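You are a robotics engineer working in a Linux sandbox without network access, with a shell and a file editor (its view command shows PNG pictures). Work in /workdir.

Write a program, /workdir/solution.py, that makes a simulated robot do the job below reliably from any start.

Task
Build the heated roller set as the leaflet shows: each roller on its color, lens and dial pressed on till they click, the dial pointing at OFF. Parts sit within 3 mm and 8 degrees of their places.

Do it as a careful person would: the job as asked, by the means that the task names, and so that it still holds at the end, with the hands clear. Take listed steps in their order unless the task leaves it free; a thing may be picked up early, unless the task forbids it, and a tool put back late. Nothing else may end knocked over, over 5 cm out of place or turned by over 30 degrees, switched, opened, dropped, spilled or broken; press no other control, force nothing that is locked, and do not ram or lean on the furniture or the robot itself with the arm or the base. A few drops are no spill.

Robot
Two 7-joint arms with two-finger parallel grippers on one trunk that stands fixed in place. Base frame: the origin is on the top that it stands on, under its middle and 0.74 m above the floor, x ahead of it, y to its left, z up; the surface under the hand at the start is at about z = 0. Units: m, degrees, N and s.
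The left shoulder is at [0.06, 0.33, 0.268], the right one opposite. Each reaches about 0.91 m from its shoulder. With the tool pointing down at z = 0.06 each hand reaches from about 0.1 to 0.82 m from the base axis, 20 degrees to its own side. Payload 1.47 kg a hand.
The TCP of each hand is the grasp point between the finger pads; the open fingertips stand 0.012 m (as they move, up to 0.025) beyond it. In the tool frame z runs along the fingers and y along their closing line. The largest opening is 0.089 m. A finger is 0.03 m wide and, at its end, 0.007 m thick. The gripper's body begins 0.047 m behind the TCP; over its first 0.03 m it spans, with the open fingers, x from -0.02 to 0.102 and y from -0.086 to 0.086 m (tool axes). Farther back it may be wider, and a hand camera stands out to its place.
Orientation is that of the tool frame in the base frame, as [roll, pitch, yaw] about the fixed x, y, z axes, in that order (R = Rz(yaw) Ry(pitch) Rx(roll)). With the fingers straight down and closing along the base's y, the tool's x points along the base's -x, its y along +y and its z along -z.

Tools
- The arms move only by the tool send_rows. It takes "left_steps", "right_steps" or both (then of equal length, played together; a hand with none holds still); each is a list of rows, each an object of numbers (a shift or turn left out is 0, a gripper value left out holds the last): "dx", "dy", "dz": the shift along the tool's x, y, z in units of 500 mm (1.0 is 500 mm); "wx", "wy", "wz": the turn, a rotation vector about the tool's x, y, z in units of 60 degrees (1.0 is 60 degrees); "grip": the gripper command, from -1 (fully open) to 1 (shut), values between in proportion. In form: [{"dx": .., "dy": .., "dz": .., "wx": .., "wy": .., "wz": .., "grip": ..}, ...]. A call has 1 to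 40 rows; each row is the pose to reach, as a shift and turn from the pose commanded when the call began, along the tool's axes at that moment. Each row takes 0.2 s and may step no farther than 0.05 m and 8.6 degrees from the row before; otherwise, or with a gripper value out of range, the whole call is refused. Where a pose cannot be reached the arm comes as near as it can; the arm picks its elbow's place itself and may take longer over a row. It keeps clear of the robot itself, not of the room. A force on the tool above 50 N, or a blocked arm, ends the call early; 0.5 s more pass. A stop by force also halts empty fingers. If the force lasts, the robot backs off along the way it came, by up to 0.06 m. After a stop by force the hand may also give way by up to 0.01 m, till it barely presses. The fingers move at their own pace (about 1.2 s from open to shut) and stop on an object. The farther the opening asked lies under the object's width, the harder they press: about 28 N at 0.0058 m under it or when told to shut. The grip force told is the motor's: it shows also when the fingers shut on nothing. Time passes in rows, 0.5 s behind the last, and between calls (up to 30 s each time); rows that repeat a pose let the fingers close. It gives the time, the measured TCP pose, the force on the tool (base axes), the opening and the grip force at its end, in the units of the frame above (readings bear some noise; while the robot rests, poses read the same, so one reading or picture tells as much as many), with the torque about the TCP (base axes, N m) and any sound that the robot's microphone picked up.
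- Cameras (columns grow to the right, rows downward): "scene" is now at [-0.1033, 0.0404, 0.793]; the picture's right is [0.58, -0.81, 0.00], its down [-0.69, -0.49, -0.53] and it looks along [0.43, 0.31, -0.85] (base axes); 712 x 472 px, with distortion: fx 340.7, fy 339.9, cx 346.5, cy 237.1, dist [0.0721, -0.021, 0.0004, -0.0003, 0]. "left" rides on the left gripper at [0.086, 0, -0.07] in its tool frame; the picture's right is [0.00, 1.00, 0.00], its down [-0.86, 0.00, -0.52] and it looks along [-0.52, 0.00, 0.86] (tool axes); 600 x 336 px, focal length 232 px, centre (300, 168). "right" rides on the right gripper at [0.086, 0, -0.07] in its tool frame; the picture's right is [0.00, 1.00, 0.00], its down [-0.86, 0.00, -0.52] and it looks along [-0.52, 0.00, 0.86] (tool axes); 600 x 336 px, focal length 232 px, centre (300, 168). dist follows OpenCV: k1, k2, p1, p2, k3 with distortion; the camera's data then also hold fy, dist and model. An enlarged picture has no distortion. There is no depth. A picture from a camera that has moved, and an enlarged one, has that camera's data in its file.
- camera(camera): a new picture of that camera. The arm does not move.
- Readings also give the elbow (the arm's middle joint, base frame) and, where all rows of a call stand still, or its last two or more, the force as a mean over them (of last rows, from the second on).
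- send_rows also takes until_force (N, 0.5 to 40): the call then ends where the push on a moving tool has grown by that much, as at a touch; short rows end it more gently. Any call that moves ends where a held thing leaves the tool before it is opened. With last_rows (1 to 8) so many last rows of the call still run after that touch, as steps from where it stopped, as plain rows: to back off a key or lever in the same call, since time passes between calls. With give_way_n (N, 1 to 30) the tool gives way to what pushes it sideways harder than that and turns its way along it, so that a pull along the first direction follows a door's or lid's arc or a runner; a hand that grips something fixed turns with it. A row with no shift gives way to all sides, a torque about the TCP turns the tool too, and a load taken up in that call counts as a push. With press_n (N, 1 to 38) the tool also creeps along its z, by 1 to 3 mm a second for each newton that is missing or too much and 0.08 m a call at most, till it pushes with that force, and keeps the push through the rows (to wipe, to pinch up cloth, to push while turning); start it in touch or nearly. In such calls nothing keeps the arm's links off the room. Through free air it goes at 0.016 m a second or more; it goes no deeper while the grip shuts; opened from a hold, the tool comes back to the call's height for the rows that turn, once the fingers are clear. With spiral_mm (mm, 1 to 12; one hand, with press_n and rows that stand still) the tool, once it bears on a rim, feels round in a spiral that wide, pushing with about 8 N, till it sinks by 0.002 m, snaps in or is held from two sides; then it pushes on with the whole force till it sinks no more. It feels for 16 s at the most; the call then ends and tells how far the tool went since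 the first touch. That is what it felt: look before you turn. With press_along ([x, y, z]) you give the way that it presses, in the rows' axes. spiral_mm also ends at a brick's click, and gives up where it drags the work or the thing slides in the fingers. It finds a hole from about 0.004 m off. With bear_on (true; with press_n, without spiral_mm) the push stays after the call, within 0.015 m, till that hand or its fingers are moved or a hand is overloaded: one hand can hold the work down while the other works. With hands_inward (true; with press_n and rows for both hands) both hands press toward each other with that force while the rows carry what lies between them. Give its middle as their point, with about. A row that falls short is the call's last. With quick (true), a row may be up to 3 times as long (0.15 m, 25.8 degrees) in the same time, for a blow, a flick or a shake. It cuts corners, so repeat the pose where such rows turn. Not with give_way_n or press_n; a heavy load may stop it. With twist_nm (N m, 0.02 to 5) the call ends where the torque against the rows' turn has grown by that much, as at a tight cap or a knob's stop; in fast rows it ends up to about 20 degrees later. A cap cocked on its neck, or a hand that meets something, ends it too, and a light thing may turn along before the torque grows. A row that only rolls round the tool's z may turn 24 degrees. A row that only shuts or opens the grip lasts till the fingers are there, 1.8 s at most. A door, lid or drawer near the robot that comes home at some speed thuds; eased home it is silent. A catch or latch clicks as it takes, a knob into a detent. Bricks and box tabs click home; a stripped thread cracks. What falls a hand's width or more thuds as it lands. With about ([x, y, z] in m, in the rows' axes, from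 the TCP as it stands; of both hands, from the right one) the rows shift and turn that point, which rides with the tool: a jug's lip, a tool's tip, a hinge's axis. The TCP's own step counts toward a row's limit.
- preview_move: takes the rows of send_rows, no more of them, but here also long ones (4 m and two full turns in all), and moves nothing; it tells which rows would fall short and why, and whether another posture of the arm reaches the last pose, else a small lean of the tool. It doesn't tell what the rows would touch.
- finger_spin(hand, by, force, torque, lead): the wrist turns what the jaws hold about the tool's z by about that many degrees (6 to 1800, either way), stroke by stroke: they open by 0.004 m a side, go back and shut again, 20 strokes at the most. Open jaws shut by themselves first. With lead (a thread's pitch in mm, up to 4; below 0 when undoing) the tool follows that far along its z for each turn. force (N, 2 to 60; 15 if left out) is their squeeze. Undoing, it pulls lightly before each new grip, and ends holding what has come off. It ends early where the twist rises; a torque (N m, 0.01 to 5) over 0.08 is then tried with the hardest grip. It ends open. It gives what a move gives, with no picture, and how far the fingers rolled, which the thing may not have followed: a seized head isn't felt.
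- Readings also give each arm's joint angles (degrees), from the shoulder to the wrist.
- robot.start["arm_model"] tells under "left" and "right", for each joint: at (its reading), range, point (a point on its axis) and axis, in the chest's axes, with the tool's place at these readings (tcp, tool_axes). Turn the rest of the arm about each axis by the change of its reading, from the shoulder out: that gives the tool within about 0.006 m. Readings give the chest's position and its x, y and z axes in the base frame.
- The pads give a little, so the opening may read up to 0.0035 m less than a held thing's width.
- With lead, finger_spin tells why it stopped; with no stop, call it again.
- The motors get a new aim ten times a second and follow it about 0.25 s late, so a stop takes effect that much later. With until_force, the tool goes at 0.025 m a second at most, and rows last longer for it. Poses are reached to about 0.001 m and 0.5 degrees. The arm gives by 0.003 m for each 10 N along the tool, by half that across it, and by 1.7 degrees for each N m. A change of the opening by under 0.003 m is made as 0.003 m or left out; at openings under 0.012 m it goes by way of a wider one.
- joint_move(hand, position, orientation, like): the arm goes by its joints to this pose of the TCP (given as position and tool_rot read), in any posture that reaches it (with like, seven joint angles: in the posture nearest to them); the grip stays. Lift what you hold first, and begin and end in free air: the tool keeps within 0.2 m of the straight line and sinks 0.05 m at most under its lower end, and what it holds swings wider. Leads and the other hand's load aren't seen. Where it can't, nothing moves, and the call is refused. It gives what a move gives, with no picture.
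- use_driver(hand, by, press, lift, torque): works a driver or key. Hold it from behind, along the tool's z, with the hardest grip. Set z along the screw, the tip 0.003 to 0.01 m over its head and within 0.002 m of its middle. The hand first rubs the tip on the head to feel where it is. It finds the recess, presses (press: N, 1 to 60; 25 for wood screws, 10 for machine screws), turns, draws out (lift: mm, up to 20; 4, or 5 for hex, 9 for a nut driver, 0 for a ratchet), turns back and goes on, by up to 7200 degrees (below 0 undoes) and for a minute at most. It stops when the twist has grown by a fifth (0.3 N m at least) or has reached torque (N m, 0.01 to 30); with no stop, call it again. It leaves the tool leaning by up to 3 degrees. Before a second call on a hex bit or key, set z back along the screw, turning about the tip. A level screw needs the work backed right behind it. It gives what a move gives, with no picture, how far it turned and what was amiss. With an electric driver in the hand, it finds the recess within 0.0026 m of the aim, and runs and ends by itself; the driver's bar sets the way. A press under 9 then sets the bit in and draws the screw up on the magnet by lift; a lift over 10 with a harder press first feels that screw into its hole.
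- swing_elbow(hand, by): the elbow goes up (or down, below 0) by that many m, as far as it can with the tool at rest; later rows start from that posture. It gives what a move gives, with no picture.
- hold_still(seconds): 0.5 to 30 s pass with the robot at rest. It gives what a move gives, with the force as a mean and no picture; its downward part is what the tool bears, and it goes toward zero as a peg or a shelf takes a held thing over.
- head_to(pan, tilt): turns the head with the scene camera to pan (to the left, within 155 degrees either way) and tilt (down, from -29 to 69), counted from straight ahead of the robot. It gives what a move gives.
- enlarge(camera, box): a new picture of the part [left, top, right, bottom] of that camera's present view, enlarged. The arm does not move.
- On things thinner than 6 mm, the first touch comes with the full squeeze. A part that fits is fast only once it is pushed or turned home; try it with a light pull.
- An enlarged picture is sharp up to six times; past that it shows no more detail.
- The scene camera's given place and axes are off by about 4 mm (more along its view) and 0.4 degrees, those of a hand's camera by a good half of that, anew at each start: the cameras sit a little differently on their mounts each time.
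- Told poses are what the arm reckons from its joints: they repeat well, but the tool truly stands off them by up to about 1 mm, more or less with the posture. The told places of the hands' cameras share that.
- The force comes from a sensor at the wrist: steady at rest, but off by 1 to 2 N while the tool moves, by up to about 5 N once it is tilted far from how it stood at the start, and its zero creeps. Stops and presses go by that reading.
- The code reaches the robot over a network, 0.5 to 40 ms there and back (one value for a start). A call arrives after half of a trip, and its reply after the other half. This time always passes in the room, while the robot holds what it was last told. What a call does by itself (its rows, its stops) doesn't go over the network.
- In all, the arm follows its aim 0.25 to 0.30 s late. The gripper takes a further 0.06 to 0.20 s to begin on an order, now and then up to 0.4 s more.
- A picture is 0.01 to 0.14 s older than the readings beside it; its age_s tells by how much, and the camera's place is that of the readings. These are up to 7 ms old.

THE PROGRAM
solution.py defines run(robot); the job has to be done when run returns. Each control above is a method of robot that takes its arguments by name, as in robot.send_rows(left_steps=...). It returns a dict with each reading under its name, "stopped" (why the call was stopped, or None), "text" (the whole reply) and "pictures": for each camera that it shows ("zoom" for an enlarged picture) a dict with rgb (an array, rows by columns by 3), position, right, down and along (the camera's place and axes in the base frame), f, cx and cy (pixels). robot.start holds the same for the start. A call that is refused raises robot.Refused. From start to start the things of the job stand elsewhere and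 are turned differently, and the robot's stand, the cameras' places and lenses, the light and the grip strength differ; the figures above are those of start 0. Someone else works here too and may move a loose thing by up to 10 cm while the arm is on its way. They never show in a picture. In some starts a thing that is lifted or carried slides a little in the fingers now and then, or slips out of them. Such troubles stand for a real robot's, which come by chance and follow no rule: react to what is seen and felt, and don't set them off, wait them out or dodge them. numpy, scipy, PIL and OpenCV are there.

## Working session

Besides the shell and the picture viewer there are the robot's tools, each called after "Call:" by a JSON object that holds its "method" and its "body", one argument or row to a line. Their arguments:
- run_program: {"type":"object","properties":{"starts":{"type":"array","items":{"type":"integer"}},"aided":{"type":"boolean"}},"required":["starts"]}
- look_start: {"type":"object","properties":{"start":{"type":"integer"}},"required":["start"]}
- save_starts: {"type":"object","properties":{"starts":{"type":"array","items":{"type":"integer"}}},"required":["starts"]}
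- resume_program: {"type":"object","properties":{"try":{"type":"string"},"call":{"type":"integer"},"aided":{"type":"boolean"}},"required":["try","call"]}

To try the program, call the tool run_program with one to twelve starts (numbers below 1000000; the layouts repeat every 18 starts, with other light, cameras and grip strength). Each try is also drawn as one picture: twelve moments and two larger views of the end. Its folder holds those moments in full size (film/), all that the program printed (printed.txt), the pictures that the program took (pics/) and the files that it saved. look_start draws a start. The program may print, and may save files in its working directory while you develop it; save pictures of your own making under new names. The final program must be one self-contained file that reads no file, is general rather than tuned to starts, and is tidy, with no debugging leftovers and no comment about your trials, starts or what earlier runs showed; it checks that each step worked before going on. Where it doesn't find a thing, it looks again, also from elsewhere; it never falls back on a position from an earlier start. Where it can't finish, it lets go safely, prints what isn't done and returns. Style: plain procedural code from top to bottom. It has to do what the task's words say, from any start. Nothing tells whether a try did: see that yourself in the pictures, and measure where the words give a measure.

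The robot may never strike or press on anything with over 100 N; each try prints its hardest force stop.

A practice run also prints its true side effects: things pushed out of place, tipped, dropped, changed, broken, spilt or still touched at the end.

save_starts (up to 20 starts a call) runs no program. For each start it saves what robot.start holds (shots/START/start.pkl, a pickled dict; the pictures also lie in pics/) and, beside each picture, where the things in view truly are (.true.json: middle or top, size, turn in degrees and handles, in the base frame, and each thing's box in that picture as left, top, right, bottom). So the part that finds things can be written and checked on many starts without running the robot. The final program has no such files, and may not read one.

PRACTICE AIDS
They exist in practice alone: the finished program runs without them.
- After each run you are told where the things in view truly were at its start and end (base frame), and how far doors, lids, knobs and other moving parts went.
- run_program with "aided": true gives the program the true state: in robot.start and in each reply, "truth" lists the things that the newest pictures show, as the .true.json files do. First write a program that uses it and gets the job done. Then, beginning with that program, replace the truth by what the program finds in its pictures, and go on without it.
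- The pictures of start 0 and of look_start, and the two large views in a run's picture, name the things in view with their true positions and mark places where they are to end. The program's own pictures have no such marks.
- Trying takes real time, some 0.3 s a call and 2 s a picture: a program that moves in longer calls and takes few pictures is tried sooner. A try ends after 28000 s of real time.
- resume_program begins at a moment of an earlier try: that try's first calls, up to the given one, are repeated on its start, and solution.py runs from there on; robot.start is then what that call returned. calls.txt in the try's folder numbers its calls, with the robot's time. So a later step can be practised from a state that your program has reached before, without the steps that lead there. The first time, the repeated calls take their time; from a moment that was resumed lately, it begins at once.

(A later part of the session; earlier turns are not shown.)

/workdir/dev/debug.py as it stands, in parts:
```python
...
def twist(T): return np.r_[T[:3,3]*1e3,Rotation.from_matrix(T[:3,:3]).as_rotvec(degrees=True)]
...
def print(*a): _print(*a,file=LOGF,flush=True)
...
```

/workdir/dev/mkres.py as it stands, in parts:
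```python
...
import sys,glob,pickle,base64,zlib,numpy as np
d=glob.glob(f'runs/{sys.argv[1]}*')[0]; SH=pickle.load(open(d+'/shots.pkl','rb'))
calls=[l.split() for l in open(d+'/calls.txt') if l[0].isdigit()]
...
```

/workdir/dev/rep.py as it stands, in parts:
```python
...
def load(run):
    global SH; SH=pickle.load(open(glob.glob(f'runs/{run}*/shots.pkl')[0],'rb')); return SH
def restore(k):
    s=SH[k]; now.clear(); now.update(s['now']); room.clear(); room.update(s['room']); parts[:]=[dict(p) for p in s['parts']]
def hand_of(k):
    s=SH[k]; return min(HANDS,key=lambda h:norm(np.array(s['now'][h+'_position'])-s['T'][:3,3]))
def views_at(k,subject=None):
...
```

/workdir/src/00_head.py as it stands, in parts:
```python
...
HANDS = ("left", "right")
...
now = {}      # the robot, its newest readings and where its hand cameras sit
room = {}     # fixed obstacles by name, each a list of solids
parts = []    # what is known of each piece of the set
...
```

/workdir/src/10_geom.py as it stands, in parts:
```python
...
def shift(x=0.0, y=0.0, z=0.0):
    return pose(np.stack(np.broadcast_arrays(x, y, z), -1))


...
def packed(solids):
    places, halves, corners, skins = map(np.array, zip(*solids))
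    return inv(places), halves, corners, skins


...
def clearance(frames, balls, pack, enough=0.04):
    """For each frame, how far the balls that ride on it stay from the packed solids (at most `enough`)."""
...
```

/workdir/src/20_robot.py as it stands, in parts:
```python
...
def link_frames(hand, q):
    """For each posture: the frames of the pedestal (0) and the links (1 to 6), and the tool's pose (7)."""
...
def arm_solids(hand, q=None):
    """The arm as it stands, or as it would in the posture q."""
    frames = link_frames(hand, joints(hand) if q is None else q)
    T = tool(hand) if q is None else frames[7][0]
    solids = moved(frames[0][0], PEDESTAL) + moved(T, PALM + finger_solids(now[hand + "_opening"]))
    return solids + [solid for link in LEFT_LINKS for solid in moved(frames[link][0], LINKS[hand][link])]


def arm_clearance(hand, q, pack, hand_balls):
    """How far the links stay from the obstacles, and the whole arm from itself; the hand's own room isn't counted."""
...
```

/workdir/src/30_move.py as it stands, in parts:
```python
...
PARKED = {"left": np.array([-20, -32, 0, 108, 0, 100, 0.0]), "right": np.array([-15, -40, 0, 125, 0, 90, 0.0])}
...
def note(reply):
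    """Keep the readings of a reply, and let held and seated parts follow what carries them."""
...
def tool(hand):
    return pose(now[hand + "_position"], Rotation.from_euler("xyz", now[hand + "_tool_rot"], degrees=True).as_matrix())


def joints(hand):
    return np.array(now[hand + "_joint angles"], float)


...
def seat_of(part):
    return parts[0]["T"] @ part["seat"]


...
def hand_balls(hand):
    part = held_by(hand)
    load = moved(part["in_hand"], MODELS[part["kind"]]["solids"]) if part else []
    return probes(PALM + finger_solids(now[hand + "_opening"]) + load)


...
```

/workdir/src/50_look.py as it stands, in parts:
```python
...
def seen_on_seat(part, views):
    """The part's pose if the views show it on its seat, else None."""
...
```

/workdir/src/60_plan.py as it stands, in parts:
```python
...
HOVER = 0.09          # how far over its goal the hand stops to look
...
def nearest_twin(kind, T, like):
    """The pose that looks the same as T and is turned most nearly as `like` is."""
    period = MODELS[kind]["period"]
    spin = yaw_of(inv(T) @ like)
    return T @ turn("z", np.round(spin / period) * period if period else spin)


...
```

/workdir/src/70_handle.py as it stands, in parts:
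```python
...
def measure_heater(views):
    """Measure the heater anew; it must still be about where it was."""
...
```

```bash
cd /workdir && for s in 0 5 6 7 10; do echo "=== s$s"; awk '/plan pin tub/{p=1} p' runs/030_start$s/log.txt | cut -c1-170 | head -70; done
```

```text
=== s0
    [661] plan pin tub left seat 345 [  42.  -48.  -21.  168.   -9.   72. -147.] [ -3.84   0.    45.83 178.46   0.    23.49]
    [670] sight pin tub [ 1.67 -0.42 -0.05  0.    0.    0.07] 0.619 0.7786
    [672] sight pin tub [-0.12 -0.01 -0.01 -0.    0.01  0.29] 0.7273 0.9033
    [676] closed 0.0329 0.033 [0.9, 0.4, 0.2]
    [681] held pin tub [-0.4  -0.06 -1.09 -0.02 -0.06  0.  ] 0.6316
    [681] heater [-1.23  0.27  0.02 -0.02  0.01 -0.  ] 0.4756
    [683] held pin tub [0.75 0.04 1.63 0.08 0.03 0.  ] 0.7968
    [683] heater [ 0.13  0.15  0.21 -0.05  0.01  0.04] 0.6967
    [689] STOP stopped in row 5 (left hand): touch
    [691] lowered 0.0003 [0.9, 0.5, -0.2] [-0.07, 0.12, 0.03]
    [695] heater [-0.42  0.05  0.02 -0.02  0.    0.01] 0.4198
    [695] check pin tub [ 0.13  0.52 -0.02  0.    0.    0.36] 0.619 0.7786
    [695] plan cover left seat 128 [  26.  -20.  -51.  134.  -18.   59. -105.] [ -0.    -0.   107.96   0.   180.     0.  ]
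    [699] sight cover [-3.77  0.93 -0.02 -0.    0.02 -0.32] 0.68 0.9412
    [700] sight cover [ 0.19  0.36 -0.53  0.06 -0.02 -0.28] 0.7448 0.9394
    [704] closed 0.014 0.0136 [0.1, 0.4, 0.1]
    [711] held cover [ 0.36 -0.17 -1.08 -0.01  0.11  0.15] 0.7761
    [711] heater [ 1.52 -0.17  0.06 -0.    0.01 -0.06] 0.386
    [714] held cover [ 0.    0.06  0.07  0.02  0.03 -0.02] 0.7259
    [716] held cover [ 0.74 -0.07  0.4  -0.04 -0.48  0.02] 0.782
    [720] STOP stopped in row 8 (left hand): touch
    [722] lowered 0.0079 [0.3, 2.3, -3.2] [0.04, 0.12, 0.02]
the cover stopped 8 mm over its seat
    [726] held cover [-0.51  0.1  -0.38  0.06  0.29 -0.02] 0.7388
    [726] heater [ 0.2  -0.29  0.03 -0.02  0.02  0.02] 0.3712
    [729] held cover [-0.11  0.12  0.01  0.07  0.1   0.01] 0.7259
    [732] held cover [ 0.9   0.08  0.41  0.04 -0.59  0.06] 0.7737
    [736] STOP stopped in row 8 (left hand): touch
    [737] lowered 0.0093 [0.3, 0.2, -1.7] [0.04, 0.06, 0.01]
    [740] STOP stopped in row 8 (left hand): it sank and bears again, or is held from two sides
    [740] press 10 {'spiral_mm': 5} -0.0015 0 [-0.1, 0.4, -1.2]
    [746] heater [-1.08 -0.23  0.04 -0.01  0.02 -0.  ] 0.4262
    [746] check cover [ 1.43  0.36 -0.02 -0.01 -0.02  0.12] 0.6863 0.9073
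The roller set is built.
    [746] cpu 63.5155 pictures 154
=== s5
    [573] plan pin tub right seat 135 [70. 43.  9. 70.  5. 78. 45.] [  3.84   0.    45.83 178.46  -0.   -23.49]
    [580] sight pin tub [ 3.72 -0.09 -0.05  0.   -0.01 -0.14] 0.66 0.9139
    [582] sight pin tub [-0.11  0.04 -0.18  0.01 -0.02 -0.2 ] 0.623 0.9405
    [586] closed 0.0329 0.033 [-0.1, 0.9, -0.2]
    [594] held pin tub [-0.28  0.07 -0.6   0.04  0.18  0.  ] 0.5932
    [594] held pin tub [-1.1   0.12 -1.08  0.07  0.3   0.  ] 0.6271
    [594] heater [-0.54  0.28 -0.25  0.01  0.03  0.1 ] 0.6097
    [597] held pin tub [ 0.06 -0.11  0.14 -0.09  0.23  0.01] 0.8125
    [597] heater [ 0.03  0.02  0.24 -0.02  0.08 -0.04] 0.7094
    [603] STOP stopped in row 7 (right hand): touch
    [605] lowered 0.0002 [-0.4, 0.7, -0.1] [-0.1, -0.05, -0.01]
    [609] heater [ 0.01 -0.15 -0.05 -0.   -0.01 -0.01] 0.5525
    [609] check pin tub [-1.08  2.07 -0.06  0.01 -0.   -0.24] 0.4082 0.8461
    [609] plan cover left seat 174 [ 39. -21. -62. 132. -21.  60.  75.] [  0.     0.   107.96 180.     0.     0.  ]
    [619] sight cover [ 1.48 -1.33 -0.04  0.   -0.03 -0.78] 0.75 0.9026
    [621] sight cover [ 0.11 -0.13 -0.27  0.03  0.02  0.83] 0.5 0.9312
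    [625] closed 0.0139 0.0136 [-0.2, -0.5, -0.2]
    [632] held cover [-1.56  0.15 -2.17  0.02  0.2  -0.06] 0.7273
    [632] heater [-1.73 -1.97  0.    0.    0.01  0.15] 0.3302
    [635] held cover [ 0.57  0.19 -0.21  0.08 -0.37 -0.03] 0.7068
    [637] held cover [-1.73  0.11 -0.53  0.07  0.76  0.14] 0.803
    [641] STOP stopped in row 8 (left hand): touch
    [643] lowered 0.0074 [-0.4, -0.3, -1.2] [-0.13, 0.07, -0.02]
the cover stopped 7 mm over its seat
    [648] held cover [ 1.06 -0.13  0.7  -0.05 -0.41 -0.09] 0.7143
    [648] heater [ 0.33  0.16 -0.01  0.    0.01 -0.08] 0.3401
    [651] held cover [ 0.37  0.15 -0.08  0.07 -0.21 -0.04] 0.7424
    [654] held cover [-2.49 -0.06 -0.74 -0.03  1.19 -0.07] 0.7368
    [658] STOP stopped in row 9 (left hand): touch
    [659] lowered 0.0075 [-0.2, -0.1, -1.5] [-0.1, 0.06, -0.02]
    [662] STOP stopped in row 8 (left hand): it sank and bears again, or is held from two sides
    [662] press 10 {'spiral_mm': 5} -0.0035 0 [0.1, 0.1, -2.0]
    [668] heater [ 0.57 -0.69 -0.01 -0.01 -0.01 -0.03] 0.422
    [668] check cover [-0.91  1.52 -0.03 -0.    0.01  0.34] 0.7 0.9427
The roller set is built.
    [668] cpu 55.6427 pictures 131
=== s6
    [550] plan pin tub right seat 216 [57. 33. 17. 90. 21. 68. 63.] [  6.55   0.    47.34 173.87  -0.   -46.59]
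    [554] sight pin tub [ 0.23 -0.58 -0.16  0.   -0.01 -0.15] 0.7193 0.8552
    [556] sight pin tub [-0.35  0.18 -0.09  0.01 -0.01 -0.19] 0.7742 0.942
    [560] closed 0.0329 0.033 [1.0, -1.4, 0.9]
    [570] held pin tub [0.47 0.18 0.39 0.09 0.09 0.  ] 0.6667
    [570] heater [ 0.19  0.37  0.12 -0.02 -0.02 -0.1 ] 0.5965
    [573] held pin tub [-0.4   0.12  0.1   0.23  0.74  0.  ] 0.6376
    [573] heater [-0.06 -0.2   0.32 -0.02  0.01 -0.05] 0.5982
    [579] STOP stopped in row 7 (right hand): touch
    [581] lowered 0.0002 [-0.3, 1.8, 0.7] [-0.25, -0.05, -0.1]
    [585] heater [-0.15  0.18 -0.15  0.    0.02  0.07] 0.5186
    [585] check pin tub [-0.43  1.1  -0.04  0.01  0.01 -0.11] 0.5789 0.9139
    [585] plan cover left seat 211 [ 68.  17. -99. 124.  20.  60.  51.] [  0.     0.   107.96 180.     0.     0.  ]
    [596] sight cover [ 0.19 -0.43 -0.04 -0.   -0.03  0.04] 0.6863 0.9412
    [598] sight cover [-0.55  0.19 -0.31  0.01  0.    0.63] 0.6 0.9312
    [602] closed 0.0141 0.0136 [0.5, 0.6, -1.0]
    [606] REFUSED joint_move [-36.26 -38.24  34.72 115.43  11.99  51.15 125.08] [ 66.9  14.2 -97.8 113.5  17.   76.5  49.3] it found no way there; nothing moved
    [606] REFUSED joint_move [ 60.45 -21.29  -5.    93.49 -13.98  95.03  75.27] [ 66.9  14.2 -97.8 113.5  17.   76.5  49.3] it found no way there; nothing moved
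    [606] REFUSED joint_move [ 59.73  16.86 -53.66  84.56 -31.67  86.97  83.59] [ 66.9  14.2 -97.8 113.5  17.   76.5  49.3] it found no way there; nothing moved
    [612] held cover [-0.97 -0.08 -1.65 -0.03  0.09 -0.33] 0.7971
    [612] heater [ 0.4  -0.53 -0.01 -0.    0.01 -0.14] 0.3366
    [615] held cover [ 0.2   0.23 -0.06  0.07 -0.11 -0.07] 0.7698
    [618] held cover [-2.21 -0.82 -1.4  -0.36  0.82 -0.02] 0.6544
    [622] STOP stopped in row 9 (left hand): touch
    [623] lowered 0.0067 [0.5, 0.2, -2.5] [-0.18, 0.07, -0.04]
the cover stopped 7 mm over its seat
    [628] held cover [ 1.76  0.5  -1.8   0.17 -0.51  0.07] 0.7518
    [628] heater [-0.04 -0.1  -0.04 -0.01  0.01  0.02] 0.36
    [631] held cover [ 0.2   0.25 -0.09  0.11 -0.18 -0.02] 0.7206
    [634] held cover [-0.5  -0.37 -0.5  -0.16  0.17 -0.05] 0.7153
    [640] STOP stopped in row 8 (left hand): touch
    [642] lowered -0.0025 [0.6, 0.5, -3.0] [-0.08, 0.1, -0.01]
    [646] heater [-0.26  0.35  0.07 -0.   -0.03 -0.  ] 0.4722
    [646] check cover [-0.47  0.7  -0.01  0.    0.01 -0.21] 0.6078 0.9412
The roller set is built.
    [646] cpu 71.7387 pictures 125
=== s7
    [518] plan pin tub right seat 126 [ 80.  24.  -5. 104.  19.  43. -57.] [ -3.84   0.    45.83 178.46   0.    23.49]
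    [523] sight pin tub [ 0.51  0.25 -0.03  0.01 -0.01  0.11] 0.5476 0.7786
    [525] sight pin tub [ 0.24  0.3  -0.13  0.    0.01 -0.16] 0.625 0.8863
    [529] closed 0.0 0.033 [0.6, 0.8, 0.1]
the fingers did not close on the pin tub as they should
    [534] plan pin tub right seat 137 [79. 42. -7. 70. 15. 79. 39.] [  3.84   0.    45.83 178.46  -0.   -23.49]
    [539] sight pin tub [ 0.43 -0.46  0.   -0.   -0.01  0.07] 0.7255 0.9139
    [541] sight pin tub [-0.07  0.58 -0.02  0.    0.   -0.13] 0.6613 0.9365
    [545] closed 0.0326 0.033 [0.3, 1.0, 0.6]
    [552] held pin tub [-0.18 -0.02  0.01  0.    0.3  -0.  ] 0.7213
    [552] heater [-0.05 -0.59 -0.06 -0.02 -0.02  0.02] 0.7156
    [555] held pin tub [-0.17  0.02 -0.01  0.02  0.29  0.  ] 0.7758
    [555] heater [ 0.01 -0.03  0.06 -0.07 -0.1  -0.05] 0.7689
    [561] STOP stopped in row 7 (right hand): touch
    [563] lowered 0.0006 [0.0, 0.8, 0.6] [-0.12, 0.04, -0.02]
    [566] heater [-0.    0.08 -0.04 -0.01 -0.   -0.04] 0.575
    [566] check pin tub [-0.08  0.76 -0.03  0.01 -0.    0.08] 0.56 0.9328
    [566] plan cover left seat 174 [-78. -24.  52. 136.  21.  61.  45.] [ -0.    -0.   107.96   0.   180.     0.  ]
    [576] sight cover [ 0.07 -0.28  0.    0.   -0.02 -0.11] 0.8039 0.9412
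    [578] sight cover [ 0.25  0.45 -0.57  0.05 -0.04  0.5 ] 0.7095 0.9312
    [582] closed 0.0141 0.0136 [0.5, 0.1, -0.7]
    [590] held cover [ 1.49 -0.07 -1.38  0.07 -0.26 -0.24] 0.75
    [590] heater [-4.42  0.56 -0.02 -0.01  0.01  0.2 ] 0.2925
the heater is not where it was
    [605] held cover [-0.36  0.   -0.22  0.08  0.2  -0.02] 0.8345
    [605] heater [-0.46  1.52  0.   -0.01  0.02  0.18] 0.4152
    [608] held cover [ 0.88 -0.31 -0.29 -0.14 -0.43  0.14] 0.6906
    [610] held cover [-0.45  0.44  0.56  0.18  0.1  -0.02] 0.7482
    [614] STOP stopped in row 8 (left hand): touch
    [615] lowered 0.0078 [0.3, -0.2, -3.3] [0.04, 0.05, 0.01]
    [633] press 10 {'spiral_mm': 5} -0.0023 0 [5.9, 2.9, 3.8]
    [638] heater [ 4.61  2.11  0.    0.    0.02 -2.58] 0.4646
    [638] check cover [ 1.69 -0.81 -0.08  0.01 -0.02 -0.23] 0.7091 0.9427
The roller set is built.
    [638] cpu 54.1493 pictures 124
=== s10
    [516] plan pin tub right seat 297 [71. 44.  1. 70. 24. 84. 51.] [  6.55   0.    47.34 173.87  -0.   -46.59]
    [523] sight pin tub [ 0.4   0.35 -0.17  0.01 -0.01 -0.05] 0.6786 0.9328
    [524] sight pin tub [ 0.11  0.26 -0.21  0.01 -0.01 -0.02] 0.6 0.9328
    [527] closed 0.0 0.033 [-0.5, 0.2, 0.6]
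the fingers did not close on the pin tub as they should
    [530] plan pin tub right seat 314 [71. 31.  1. 93. 34. 62. 69.] [  6.55   0.    47.34 173.87  -0.   -46.59]
    [534] sight pin tub [-0.06 -0.25 -0.12 -0.   -0.02 -0.18] 0.7018 0.9276
    [535] sight pin tub [-0.44  0.12 -0.14  0.   -0.01  0.28] 0.6393 0.9177
    [538] closed 0.0 0.033 [-0.3, 0.3, 0.5]
the fingers did not close on the pin tub as they should
    [541] plan pin tub left seat 435 [ 41. -42.   2. 167.   0.  85.  -3.] [  6.55   0.    47.34 173.87  -0.   -46.59]
    [551] sight pin tub [-0.1   0.07  0.01 -0.01 -0.   -0.09] 0.7193 0.9235
    [553] sight pin tub [-0.33  0.12  0.09  0.01  0.    0.12] 0.6393 0.8539
    [557] closed 0.0328 0.033 [-0.2, 0.0, 0.1]
    [563] held pin tub [ 0.07 -0.1   0.37 -0.03  0.52  0.  ] 0.6667
    [563] heater [-0.11 -0.47 -0.06 -0.02 -0.01  0.09] 0.4882
    [566] held pin tub [-0.6  -0.14 -0.17 -0.04  0.32 -0.01] 0.774
    [566] heater [-0.75 -0.22  0.31 -0.09  0.11  0.13] 0.5704
    [572] STOP stopped in row 6 (left hand): touch
    [574] lowered -0.0001 [-1.0, -0.7, 0.4] [0.02, -0.14, 0.09]
    [577] heater [ 0.61  0.14  0.02 -0.03 -0.01 -0.08] 0.4739
    [577] check pin tub [-0.98  0.06 -0.07 -0.    0.01  0.06] 0.6 0.9328
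    [577] plan cover left seat 120 [-62. -17.  37. 136.  12.  58.  57.] [ -0.    -0.   107.96   0.   180.     0.  ]
    [581] sight cover [ 0.12 -0.41 -0.06  0.   -0.03  0.21] 0.76 0.7599
    [583] sight cover [-0.32  0.01 -0.4   0.02 -0.01 -0.17] 0.3846 0.7959
    [587] closed 0.0141 0.0136 [-0.2, -0.1, 0.9]
    [594] held cover [ 1.12  0.39 -2.44  0.11  0.15  0.02] 0.7953
    [594] heater [ 0.1  -0.21 -0.06 -0.    0.02 -0.16] 0.3879
    [597] held cover [ 0.14  0.02  0.04 -0.01 -0.09  0.03] 0.8516
    [600] held cover [-0.25 -0.37  0.34 -0.21  0.08  0.04] 0.8217
    [604] STOP stopped in row 8 (left hand): touch
    [605] lowered 0.0077 [-0.9, 0.0, -2.4] [-0.01, -0.13, -0.01]
the cover stopped 8 mm over its seat
    [610] held cover [ 0.09 -0.02 -0.31 -0.02  0.02 -0.04] 0.7874
    [610] heater [-0.08 -0.21 -0.07 -0.    0.02  0.06] 0.4404
    [613] held cover [ 0.14 -0.09  0.07 -0.06 -0.09 -0.02] 0.8504
    [616] held cover [-0.36 -0.47  0.44 -0.26  0.1   0.03] 0.7923
    [622] STOP stopped in row 8 (left hand): touch
    [623] lowered -0.0018 [-0.8, -0.1, -2.4] [0.01, -0.12, -0.01]
    [627] heater [-0.55  0.18 -0.1   0.   -0.   -0.16] 0.7034
    [627] check cover [-0.03 -0.09  0.01 -0.    0.   -0.09] 0.68 0.9026
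The roller set is built.
    [627] cpu 54.1298 pictures 128
```

```bash
cd /workdir && export OMP_NUM_THREADS=1 OPENBLAS_NUM_THREADS=1 && cat > dev/t42.py <<'EOF'
exec(open('dev/rep.py').read())
def log(*a): pass
for run in ['029_start1/','029_start2/','030_start0/','030_start5/','030_start6/','030_start7/','030_start10/']:
    load(run[:-1]+'/'); 
    SH=pickle.load(open('runs/'+run+'shots.pkl','rb'))
    ks=[k for k,s in enumerate(SH) if s['parts'][15]['hand']]
    last=ks[-1]+1; v=views_at(last,15); hand=hand_of(last); parts[15]['seated']=True; note({}); measure_heater(v)
    T=seen_on_seat(parts[15],v); rel=shift(z=-HOVER)@tool(hand); I=inv(rel)@T
    print(run,hand,'seat off',twist(inv(seat_of(parts[15]))@T))
    for k in ks:
        J=SH[k]['parts'][15]['in_hand']; I2=nearest_twin('cover',I,J)
        print('  ',k,round(SH[k]['now']['t']),'err in tool axes',(J[:3,3]-I2[:3,3])*1e3,twist(J@inv(I2))[3:])
EOF
python dev/t42.py; python - <<'EOF'
import pickle,numpy as np
for r in ('030_start7','030_start10'):
    SH=pickle.load(open(f'/workdir/runs/{r}/shots.pkl','rb')); print(r,SH[40]['parts'][14]['T'][:3,3])
EOF
```

```text
030_start7 [ 1.79301256e-01  2.66751079e-01 -3.01588609e-05]
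030_start10 [ 1.40169495e-01  2.61193732e-01 -9.77165102e-05]Traceback (most recent call last):
  File "/workdir/dev/t42.py", line 4, in <module>
    load(run[:-1]+'/');
    ~~~~^^^^^^^^^^^^^^
  File "<string>", line 5, in load
IndexError: list index out of range
```

```bash
cd /workdir && export OMP_NUM_THREADS=1 OPENBLAS_NUM_THREADS=1 && sed -i "s|global SH; SH=pickle.load(open(glob.glob(f'runs/{run}\*/shots.pkl')\[0\],'rb'))|global SH; SH=pickle.load(open(sorted(glob.glob(f'runs/{run}*/shots.pkl'),key=len)[0],'rb'))|" dev/rep.py && sed -i "s|d=glob.glob(f'runs/{sys.argv\[1\]}\*')\[0\]|d=sorted(glob.glob(f'runs/{sys.argv[1]}*'),key=len)[0]|" dev/mkres.py && sed -i "s|    load(run\[:-1\]+'/'); |    load(run[:-1])|" dev/t42.py && sed -i "s|^def restore(k):|def restore(k):\n    SH[k]['now'].setdefault('clicked',False)|" dev/rep.py && python dev/t42.py
```

```text
029_start1/ left seat off [ 0.122  0.862 -0.035 -0.002  0.004 -0.153]
   134 642 err in tool axes [-0.848  0.036  0.249] [-0.242 -0.173 -0.05 ]
   135 645 err in tool axes [-2.076  0.171  1.928] [-0.287 -0.474  0.047]
   136 647 err in tool axes [-1.971  0.121  1.81 ] [-0.261 -0.479  0.029]
029_start2/ left seat off [ 0.377  0.48  -0.019  0.001 -0.017  0.159]
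   116 556 err in tool axes [-0.056  0.327 -0.144] [0.062 0.02  0.102]
   117 559 err in tool axes [-1.227  0.415  2.089] [ 0.016  0.075 -0.011]
   118 561 err in tool axes [-2.009  0.503  1.811] [-0.008 -0.063 -0.04 ]
030_start0/ left seat off [ 1.43   0.356 -0.024 -0.006 -0.018  0.117]
   147 711 err in tool axes [-0.153 -0.451  0.317] [0.283 0.59  0.147]
   148 714 err in tool axes [-0.514 -0.625  1.391] [ 0.297  0.699 -0.002]
   149 716 err in tool axes [-0.514 -0.569  1.325] [0.281 0.73  0.021]
   150 726 err in tool axes [-1.251 -0.642  0.921] [0.323 0.249 0.006]
   151 729 err in tool axes [-0.748 -0.548  1.307] [0.26  0.538 0.027]
   152 732 err in tool axes [-0.636 -0.424  1.302] [0.193 0.639 0.016]
030_start5/ left seat off [-0.907  1.52  -0.031 -0.001  0.01   0.336]
   124 632 err in tool axes [1.214 0.283 0.157] [ 0.037  0.8   -0.042]
   125 635 err in tool axes [-0.342  0.138  2.323] [0.056 0.599 0.016]
   126 637 err in tool axes [ 0.224 -0.057  2.534] [0.134 0.966 0.044]
   127 648 err in tool axes [-1.5   -0.166  3.067] [ 0.2    0.203 -0.102]
   128 651 err in tool axes [-0.434 -0.035  2.375] [ 0.146  0.61  -0.008]
   129 654 err in tool axes [-0.063 -0.185  2.453] [0.219 0.822 0.033]
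030_start6/ left seat off [-0.471  0.699 -0.009  0.     0.013 -0.209]
   118 612 err in tool axes [-0.069 -0.854 -3.142] [ 0.008  0.079 -0.539]
   119 615 err in tool axes [-1.036 -0.769 -1.494] [-0.017 -0.01  -0.214]
   120 618 err in tool axes [-0.832 -0.993 -1.435] [ 0.055  0.105 -0.142]
   121 628 err in tool axes [-3.042 -0.175 -0.035] [-0.299 -0.714 -0.125]
   122 631 err in tool axes [-1.301 -0.659  1.794] [-0.131 -0.202 -0.195]
   123 634 err in tool axes [-1.101 -0.909  1.885] [-0.017 -0.025 -0.171]
030_start7/ left seat off [ 1.691 -0.81  -0.082  0.013 -0.019 -0.226]
   118 590 err in tool axes [-0.299  4.198  4.982] [ 0.372  0.092 -0.534]
   119 597 err in tool axes [-1.792  4.136  6.351] [ 0.301 -0.173 -0.297]
   120 605 err in tool axes [-1.792  4.136  6.351] [ 0.301 -0.173 -0.297]
   121 608 err in tool axes [-1.438  4.139  6.576] [ 0.217  0.031 -0.281]
   122 610 err in tool axes [-2.317  3.831  6.865] [ 0.354 -0.394 -0.424]
030_start10/ left seat off [-0.032 -0.089  0.009 -0.001  0.003 -0.087]
   121 594 err in tool axes [ 1.063  0.837 -0.063] [-0.63  -0.054 -0.123]
   122 597 err in tool axes [-0.073  1.237  2.372] [-0.742  0.093 -0.148]
   123 600 err in tool axes [-0.209  1.258  2.327] [-0.727  0.    -0.173]
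   124 610 err in tool axes [0.043 0.89  1.991] [-0.513  0.084 -0.214]
   125 613 err in tool axes [-0.045  0.866  2.298] [-0.49   0.101 -0.175]
   126 616 err in tool axes [-0.185  0.778  2.227] [-0.431  0.011 -0.155]
```

```bash
cd /workdir && grep -n "moved\|^[a-zA-Z]" runs/029_start*/log.txt runs/030_start{0,4,5,6,7,10}/log.txt | cut -c1-150; echo; cut -c1-170 runs/030_start8/log.txt | grep -n -v "sight\|held\|closed\|lowered\|check\|STOP.*touch" | tail -60
```

```text
runs/029_start0/log.txt:17:    [99] moved dial [246.31  92.03   0.01]
runs/029_start0/log.txt:19:things round the large roller are not as they were
runs/029_start0/log.txt:22:    [111] moved dial [246.56  92.46  -0.1 ]
runs/029_start0/log.txt:24:    [113] moved dial [247.13  92.24  -0.01]
runs/029_start0/log.txt:25:things round the large roller are not as they were
runs/029_start0/log.txt:29:    [127] moved dial [246.64  90.51   0.  ]
runs/029_start0/log.txt:41:    [160] moved dial [247.31  92.57  -0.13]
runs/029_start0/log.txt:42:things round the large roller are not as they were
runs/029_start0/log.txt:46:    [170] moved dial [248.01  90.52   0.  ]
runs/029_start0/log.txt:47:things round the large roller are not as they were
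runs/029_start0/log.txt:51:    [181] moved dial [245.25  91.96   0.  ]
runs/029_start0/log.txt:52:things round the large roller are not as they were
runs/029_start0/log.txt:55:    [189] moved dial [246.97  90.57  -0.  ]
runs/029_start0/log.txt:56:things round the large roller are not as they were
runs/029_start0/log.txt:59:    [196] moved dial [245.82  92.69  -0.  ]
runs/029_start0/log.txt:61:    [198] moved dial [247.26  92.38  -0.05]
runs/029_start0/log.txt:62:things round the large roller are not as they were
runs/029_start0/log.txt:65:    [207] moved dial [247.51  90.66  -0.  ]
runs/029_start0/log.txt:66:things round the large roller are not as they were
runs/029_start0/log.txt:69:    [214] moved dial [246.44  90.66   0.01]
runs/029_start0/log.txt:71:    [215] moved dial [247.5   92.38  -0.04]
runs/029_start0/log.txt:72:things round the large roller are not as they were
runs/029_start0/log.txt:76:    [226] moved dial [245.77  93.24   0.  ]
runs/029_start0/log.txt:77:things round the large roller are not as they were
runs/029_start0/log.txt:78:Stopped: the large roller could not be seated
runs/029_start0/log.txt:79:Not done: large roller, large roller, large roller, medium roller, medium roller, small roller, small roller, small roller,
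runs/029_start1/log.txt:163:the lens has turned in the fingers
runs/029_start1/log.txt:177:the lens did not click home
runs/029_start1/log.txt:227:The roller set is built.
runs/029_start12/log.txt:22:the large roller is no longer between the fingers
runs/029_start12/log.txt:25:things round the large roller are not as they were
runs/029_start12/log.txt:63:neither hand can get at the large roller
runs/029_start12/log.txt:64:neither hand can get at the large roller
runs/029_start12/log.txt:65:neither hand can get at the large roller
runs/029_start12/log.txt:66:neither hand can get at the large roller
runs/029_start12/log.txt:67:neither hand can get at the large roller
runs/029_start12/log.txt:68:neither hand can get at the large roller
runs/029_start12/log.txt:69:neither hand can get at the large roller
runs/029_start12/log.txt:70:neither hand can get at the large roller
runs/029_start12/log.txt:71:Stopped: the large roller could not be seated
runs/029_start12/log.txt:72:Not done: large roller, medium roller, medium roller, small roller, small roller, small roller, small roller, dial, lens, 
runs/029_start2/log.txt:115:    [348] REFUSED joint_move [ 55.96 -24.25   7.98 108.91  -3.84  57.92 -57.85] [138.4  11.7 -95.1 130.9  14.9  51.2 -71.6
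runs/029_start2/log.txt:116:    [348] REFUSED joint_move [ 43.14 -19.29  -1.27 116.28 -13.46  61.69 -73.25] [138.4  11.7 -95.1 130.9  14.9  51.2 -71.6
runs/029_start2/log.txt:201:The roller set is built.
runs/030_start0/log.txt:5:things round the deck are not as they were
runs/030_start0/log.txt:84:    [276] REFUSED joint_move [ 15.72 -22.19  16.75 118.79  -5.08  62.03 -91.25] [ -41.4   19.3   98.5  132.2  -24.3   53.2 
runs/030_start0/log.txt:157:the dial did not click home
runs/030_start0/log.txt:161:the dial has turned in the fingers
runs/030_start0/log.txt:186:    [584] REFUSED joint_move [-40.24  14.25  86.28 134.68 -20.02  45.67 -75.  ] [-14.  -20.8   9.8 107.3 -13.   84.7  -7.7
runs/030_start0/log.txt:187:    [586] REFUSED joint_move [-40.24  14.25  86.28 134.68 -20.02  45.67 -75.  ] [-22.2  -8.5  41.7 111.7 -29.9  77.8 -39.4
runs/030_start0/log.txt:237:the cover stopped 8 mm over its seat
runs/030_start0/log.txt:248:The roller set is built.
runs/030_start4/log.txt:78:    [273] REFUSED joint_move [  -2.68  -13.97   29.83  132.05   16.08   58.29 -111.64] [-57.8  15.   93.1 123.3 -22.5  63. 
runs/030_start4/log.txt:148:the dial did not click home
runs/030_start4/log.txt:159:the dial did not click home
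runs/030_start4/log.txt:170:the dial did not click home
runs/030_start4/log.txt:181:the dial did not click home
runs/030_start4/log.txt:221:the lens did not click home
runs/030_start4/log.txt:234:the lens did not click home
runs/030_start4/log.txt:267:    [792] REFUSED joint_move [ -9.76   8.98 -11.02 144.45  69.31 140.8   85.62] [ 21.2 -42.4 -36.5 129.4  17.5  88.5  47.2
runs/030_start4/log.txt:268:the left arm found no free way
runs/030_start4/log.txt:269:the left arm found no free way
runs/030_start4/log.txt:270:the left arm found no free way
runs/030_start4/log.txt:271:the left arm found no free way
runs/030_start4/log.txt:283:the left arm found no free way
runs/030_start4/log.txt:286:the left arm found no free way
runs/030_start4/log.txt:289:the left arm found no free way
runs/030_start4/log.txt:290:Stopped: the cover could not be seated
runs/030_start4/log.txt:294:Not done: cover
runs/030_start5/log.txt:176:the lens did not click home
runs/030_start5/log.txt:191:the lens did not click home
runs/030_start5/log.txt:229:the cover stopped 7 mm over its seat
runs/030_start5/log.txt:240:The roller set is built.
runs/030_start6/log.txt:190:    [606] REFUSED joint_move [-36.26 -38.24  34.72 115.43  11.99  51.15 125.08] [ 66.9  14.2 -97.8 113.5  17.   76.5  49.3
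runs/030_start6/log.txt:191:    [606] REFUSED joint_move [ 60.45 -21.29  -5.    93.49 -13.98  95.03  75.27] [ 66.9  14.2 -97.8 113.5  17.   76.5  49.3
runs/030_start6/log.txt:192:    [606] REFUSED joint_move [ 59.73  16.86 -53.66  84.56 -31.67  86.97  83.59] [ 66.9  14.2 -97.8 113.5  17.   76.5  49.3
runs/030_start6/log.txt:199:the cover stopped 7 mm over its seat
runs/030_start6/log.txt:208:The roller set is built.
runs/030_start7/log.txt:182:the fingers did not close on the pin tub as they should
runs/030_start7/log.txt:201:the heater is not where it was
runs/030_start7/log.txt:211:The roller set is built.
runs/030_start10/log.txt:65:    [229] REFUSED joint_move [  0.09 -14.21  24.66 114.62   6.52  84.06 -91.16] [-43.4  16.5  92.9 130.1 -21.2  52.9 -87.1
runs/030_start10/log.txt:66:    [229] REFUSED joint_move [-26.46  -8.02  46.22 118.93 -12.23  58.42 -81.19] [-43.4  16.5  92.9 130.1 -21.2  52.9 -87.1
runs/030_start10/log.txt:91:    [300] REFUSED joint_move [ 22.19 -18.75   0.97 140.24   0.47  58.49 -69.  ] [-39.3  19.   91.6 111.   -9.1  42.4 -93.4
runs/030_start10/log.txt:180:the fingers did not close on the pin tub as they should
runs/030_start10/log.txt:185:the fingers did not close on the pin tub as they should
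runs/030_start10/log.txt:208:the cover stopped 8 mm over its seat
runs/030_start10/log.txt:217:The roller set is built.

56:    [218] heater [-0.15  0.12 -0.06  0.01  0.05 -0.06] 0.9008
59:    [232] heater [ 0.12 -0.09  0.07  0.   -0.03 -0.03] 0.8844
61:    [232] plan medium roller left seat 327 [ 30. -60.  45. 164.  40.  72. 147.] [  0.     0.    61.72 180.     0.     0.  ]
66:    [248] heater [ 0.01  0.25  0.02  0.06 -0.04 -0.  ] 0.8702
68:    [251] heater [-0.11 -0.39 -0.03 -0.02 -0.03  0.03] 0.8405
71:    [265] heater [ 0.01  0.38  0.2   0.02 -0.02 -0.02] 0.8642
73:    [265] plan medium roller left seat 138 [-15.  14.  90. 130. -18.  52. 147.] [  0.     0.    61.72 180.     0.     0.  ]
77:    [279] REFUSED joint_move [ 49.11 -12.97  21.78 106.73  29.7   72.8   95.62] [-15.8   9.8  90.5 130.2 -12.8  50.3 142.9] it found no way there; nothing moved
78:    [281] REFUSED joint_move [ 30.61 -29.12  28.35 122.58   3.35  64.06 112.75] [-14.6  27.9  88.1 124.    5.4  53.6  97.8] it found no way there; nothing moved
80:    [286] heater [ 0.27 -0.28  0.    0.01  0.   -0.03] 0.848
82:    [288] heater [-0.1   0.13 -0.1   0.06  0.09  0.05] 0.798
85:    [302] heater [ 0.2   0.2   0.18 -0.04 -0.05 -0.08] 0.8385
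87:    [302] plan small roller left seat 92 [ 48.   9.  17. 120.  -3.  52. 141.] [  0.     0.    61.94 180.     0.     0.  ]
88:    [305] joint_move off [ 47.59   8.79  16.57 119.83  -3.17  51.79 141.  ] [ 43.2   9.2  21.3 119.5  -4.3  52.1 141.8]
93:    [317] heater [-0.48 -0.15 -0.06  0.01  0.01  0.08] 0.858
95:    [319] heater [ 0.07 -0.19 -0.24 -0.08  0.01 -0.03] 0.7782
98:    [333] heater [ 0.16 -0.14  0.16 -0.01 -0.02  0.05] 0.8118
100:    [333] plan small roller left seat 195 [ -5. -20.  70. 137.  24.  53. 123.] [  0.     0.    61.94 180.     0.     0.  ]
105:    [350] heater [-0.19  0.27 -0.12  0.02  0.01 -0.01] 0.8815
107:    [352] heater [-0.04 -0.21 -0.32 -0.05  0.04 -0.04] 0.8318
110:    [365] heater [ 0.13  0.24  0.24 -0.06 -0.02  0.05] 0.8643
112:    [365] plan small roller left seat 141 [-15.  10.  71. 126. -12.  51. 123.] [  0.     0.    61.94 180.     0.     0.  ]
117:    [383] heater [-0.19 -0.18  0.02  0.03  0.01 -0.06] 0.7978
119:    [385] heater [ 0.26  0.07  0.04  0.01 -0.03  0.14] 0.7843
122:    [398] heater [-0.14  0.22 -0.07  0.02 -0.01 -0.08] 0.7465
124:    [398] plan small roller left seat 182 [-67.  15. 100. 132. -19.  52.  75.] [  0.     0.    61.94 180.     0.     0.  ]
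126:    [406] moved heater [297.06 134.43  -0.56]
127:things round the small roller are not as they were
128:    [415] plan small roller left seat 208 [-67.  15. 100. 132. -18.  52.  15.] [  0.     0.    61.94 180.     0.     0.  ]
133:    [440] heater [-0.81  0.3  -0.11  0.   -0.01  0.12] 0.7982
135:    [442] heater [ 0.08 -0.18 -0.21  0.02 -0.01 -0.07] 0.8688
138:    [455] heater [-0.46 -0.18 -0.08  0.02  0.01 -0.05] 0.8468
140:    [459] plan dial left seat 217 [ 14.   9.  68. 133. -12.  45. -39.] [ -0.     0.    26.27 142.8  109.58   0.  ]
145:    [479] heater [ 0.34 -0.02  0.05  0.01  0.04  0.08] 0.7815
147:    [481] heater [ 0.15  0.18 -0.09 -0.   -0.08  0.  ] 0.6757
150:    [489] press 9 {'give_way_n': 2} 0.0006 0 [-2.0, 1.3, 12.3]
151:    [491] SOUND 'snap' ['heard: snap']
152:    [491] press 16 {} -0.0004 1 [-3.9, 3.5, 16.6]
153:    [495] heater [-0.37 -0.09 -0.19  0.03  0.02 -0.17] 0.772
155:    [499] plan lens left hand over 238 [ 72.  28.   1.  98.  -0.  54. -27.] [-17.97  -0.    -9.7    0.    90.     0.  ]
160:    [514] meeting 126.6475 [ 28.  44.   2.  64.  41. 119.  81.] [   6.  -55.    7.  155.   49.   59. -117.]
162:    [524] offered [-0.13 -0.31 -0.08  0.07 -0.32  0.02] 0.8167
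163:    [525] offered [-0.17  0.3  -0.68 -0.01 -0.53 -0.01] 0.8226
165:there is no room where the left arm was to go
166:there is no room where the left arm was to go
167:there is no room where the left arm was to go
168:there is no room where the left arm was to go
169:    [541] set down lens [364.94 -60.83   4.05   0.13  -0.08 165.03]
170:there is no room where the left arm was to go
171:    [543] set down lens [364.94 -60.83   4.05   0.13  -0.08 165.03]
172:there is no room where the left arm was to go
173:    [546] set down lens [ 374.94  -70.83    4.03   -0.13    0.1  -179.97]
174:there is no room where the left arm was to go
175:    [548] set down lens [ 374.94  -70.83    4.03   -0.13    0.1  -179.97]
176:there is no room where the left arm was to go
177:Stopped: the lens could not be seated
178:    [550] set down lens [364.94 -60.83   4.05   0.13  -0.08 165.03]
179:there is no room where the left arm was to go
181:Not done: lens, pin tub, cover
182:    [568] cpu 56.9754 pictures 110
```

```bash
cd /workdir && export OMP_NUM_THREADS=1 OPENBLAS_NUM_THREADS=1 && cat > dev/t43.py <<'EOF'
exec(open('dev/rep.py').read())
load('030_start8'); k=len(SH)-1; restore(k)
for h in HANDS: print(h,joints(h),tool(h)[:3,3], 'parked tool',link_frames(h,PARKED[h])[7][0][:3,3])
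print(now['mat'][:3,3],[ (n,len(g)) for n,g in room.items()])
for n,g in list(room.items())+[('right',arm_solids('right'))]:
    if g:
        pack=packed(g); q=PARKED['left'][None]
        for j in (-90,0,90):
            q=np.append(PARKED['left'][:6],j)[None]
            print(n,j,arm_clearance('left',q,pack,hand_balls('left')),clearance(link_frames('left',q)[7],hand_balls('left'),pack))
load('030_start9'); k=len(SH)-1; restore(k)
for h in HANDS: print(h,joints(h),tool(h)[:3,3])
EOF
python dev/t43.py; tail -32 runs/030_start9/log.txt | cut -c1-150; grep -n "^[a-z]\|moved\|SOUND" runs/030_start9/log.txt | head -20;  sed -n 1,12p runs/030_start0/log.txt | cut -c1-150
```

```text
left [ 66.   25.5   6.2  62.  -15.  112.5 146.9] [ 0.285 -0.121  0.352] parked tool [0.338 0.431 0.461]
right [-14.4 -40.1  -0.3 125.1  -0.3  90.    0.3] [ 0.334 -0.403  0.394] parked tool [ 0.334 -0.403  0.394]
[0.295 0.149 0.   ] [('mast', 7), ('leaflet', 6), ('walls', 2), ('other set', 5), ('holder', 1), ('peg', 1)]
mast -90 [0.035] [0.04]
mast 0 [0.035] [0.04]
mast 90 [0.035] [0.04]
leaflet -90 [0.035] [0.04]
leaflet 0 [0.035] [0.04]
leaflet 90 [0.035] [0.04]
walls -90 [0.013] [0.022]
walls 0 [0.013] [0.022]
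walls 90 [0.013] [-0.027]
other set -90 [0.035] [0.04]
other set 0 [0.035] [0.04]
other set 90 [0.035] [0.04]
holder -90 [0.035] [0.04]
holder 0 [0.035] [0.04]
holder 90 [0.035] [0.04]
peg -90 [0.035] [0.04]
peg 0 [0.035] [0.04]
peg 90 [0.035] [0.04]
right -90 [0.035] [0.04]
right 0 [0.035] [0.04]
right 90 [0.035] [0.04]
left [  65.6  -29.9    3.9  157.3   21.6   61.  -123. ] [0.097 0.06  0.154]
right [-14.1 -40.3  -0.5 125.3  -0.5  89.8 -19.2] [ 0.334 -0.404  0.393]
    [458] plan small roller left seat 250 [ 86. -37.   1. 161.  -1.  86.  -3.] [  3.89   0.    66.74 173.87  -0.   -46.59]
    [463] sight small roller [-1.92  0.62 -0.01 -0.01  0.02  0.19] 0.6923 0.9321
    [464] sight small roller [ 0.16  0.14 -0.1  -0.04  0.02 -0.48] 0.7788 0.7977
    [469] closed 0.0224 0.023 [1.4, 0.7, 0.7]
    [476] held small roller [-1.18 -0.01 -0.74 -0.04  3.45 -0.  ] 0.6916
    [476] heater [-0.79  0.29 -0.07  0.05 -0.01  0.42] 0.5424
    [478] held small roller [ 1.15 -0.05 -0.13 -0.05 -1.07  0.02] 0.7452
    [478] heater [-0.03 -0.46 -0.05 -0.   -0.03 -0.05] 0.6641
    [485] STOP stopped in row 8 (left hand): touch
    [486] lowered 0.0047 [-0.6, 2.8, -0.9] [0.05, 0.1, 0.04]
    [488] press 9 {'give_way_n': 2} -0.0001 0 [0.4, 1.2, 7.3]
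    [493] heater [-0.51  1.71  0.    0.    0.    0.77] 0.3404
    [493] check small roller [ 0.56 -0.32 -0.02  0.    0.    0.15] 0.6163 0.941
    [497] plan dial right seat 835 [151.  96. -99.  81.  55. 121. -69.] [   3.17   -5.5    30.62 -128.75   74.33   53.33]
the right arm found no free way
    [515] plan dial right seat 828 [151.  95. -99.  81.  55. 120. -69.] [   3.17   -5.5    30.62 -128.75   74.33   53.33]
the right arm found no free way
    [532] plan dial right seat 823 [151.  96. -99.  81.  55. 121. -69.] [   3.17   -5.5    30.62 -128.75   74.33   53.33]
the right arm found no free way
    [550] plan dial right seat 834 [151.  96. -99.  81.  55. 121. -69.] [   3.17   -5.5    30.62 -128.75   74.33   53.33]
the right arm found no free way
    [567] plan dial right seat 832 [ 150.   96. -100.   81.   56.  121.  -69.] [   3.17   -5.5    30.62 -128.75   74.33   53.33]
the right arm found no free way
    [585] plan dial right seat 833 [151.  96. -99.  81.  55. 121. -69.] [   3.17   -5.5    30.62 -128.75   74.33   53.33]
the right arm found no free way
    [603] plan dial right seat 829 [ 151.   96. -100.   81.   55.  121.  -69.] [   3.17   -5.5    30.62 -128.75   74.33   53.33]
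the right arm found no free way
    [621] plan dial right seat 832 [ 150.   96. -100.   81.   56.  121.  -69.] [   3.17   -5.5    30.62 -128.75   74.33   53.33]
the right arm found no free way
Stopped: the dial could not be seated
Not done: dial, lens, pin tub, cover
    [627] cpu 128.4574 pictures 103
68:    [247] SOUND 'thud' ['heard: thud']
70:    [247] SOUND 'thud' ['heard: thud']
71:the medium roller is no longer between the fingers
86:    [289] moved heater [265.64 273.05  -0.11]
87:things round the medium roller are not as they were
157:the right arm found no free way
159:the right arm found no free way
161:the right arm found no free way
163:the right arm found no free way
165:the right arm found no free way
167:the right arm found no free way
169:the right arm found no free way
171:the right arm found no free way
    [52] plan deck left seat 654 [  74.   91. -120.  168.   47.   97.  -93.] [-14.82  -0.    36.01   0.   165.     0.  ]
    [61] sight deck [ 0.75 -1.27  0.4   0.07 -0.32 -0.04] 0.9118 0.9479
    [62] sight deck [ 3.33 -3.44 -1.38 -0.62 -0.25 -2.37] 0.1367 0.0698
    [62] unfit 0.0517 10.6167
things round the deck are not as they were
    [65] plan deck left seat 486 [  59.   84. -124.  168.   58.   92. -117.] [ 20.     0.    32.67 180.     0.     0.  ]
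    [69] sight deck [-0.16  0.38  0.26  0.01  0.05 -0.01] 0.8678 0.9467
    [70] sight deck [ 0.24 -0.23  0.03 -0.03 -0.11 -0.12] 0.8401 0.9308
    [75] closed 0.0059 0.006 [-0.1, -0.1, 0.0]
    [83] held deck [ 0.14 -0.02 -0.2   0.03  0.06 -0.12] 0.9548
    [83] heater [-0.3  -0.27  0.13 -0.01 -0.   -0.17] 0.8452
    [86] held deck [ 0.05 -0.01 -0.04 -0.   -0.01 -0.  ] 0.9311
```

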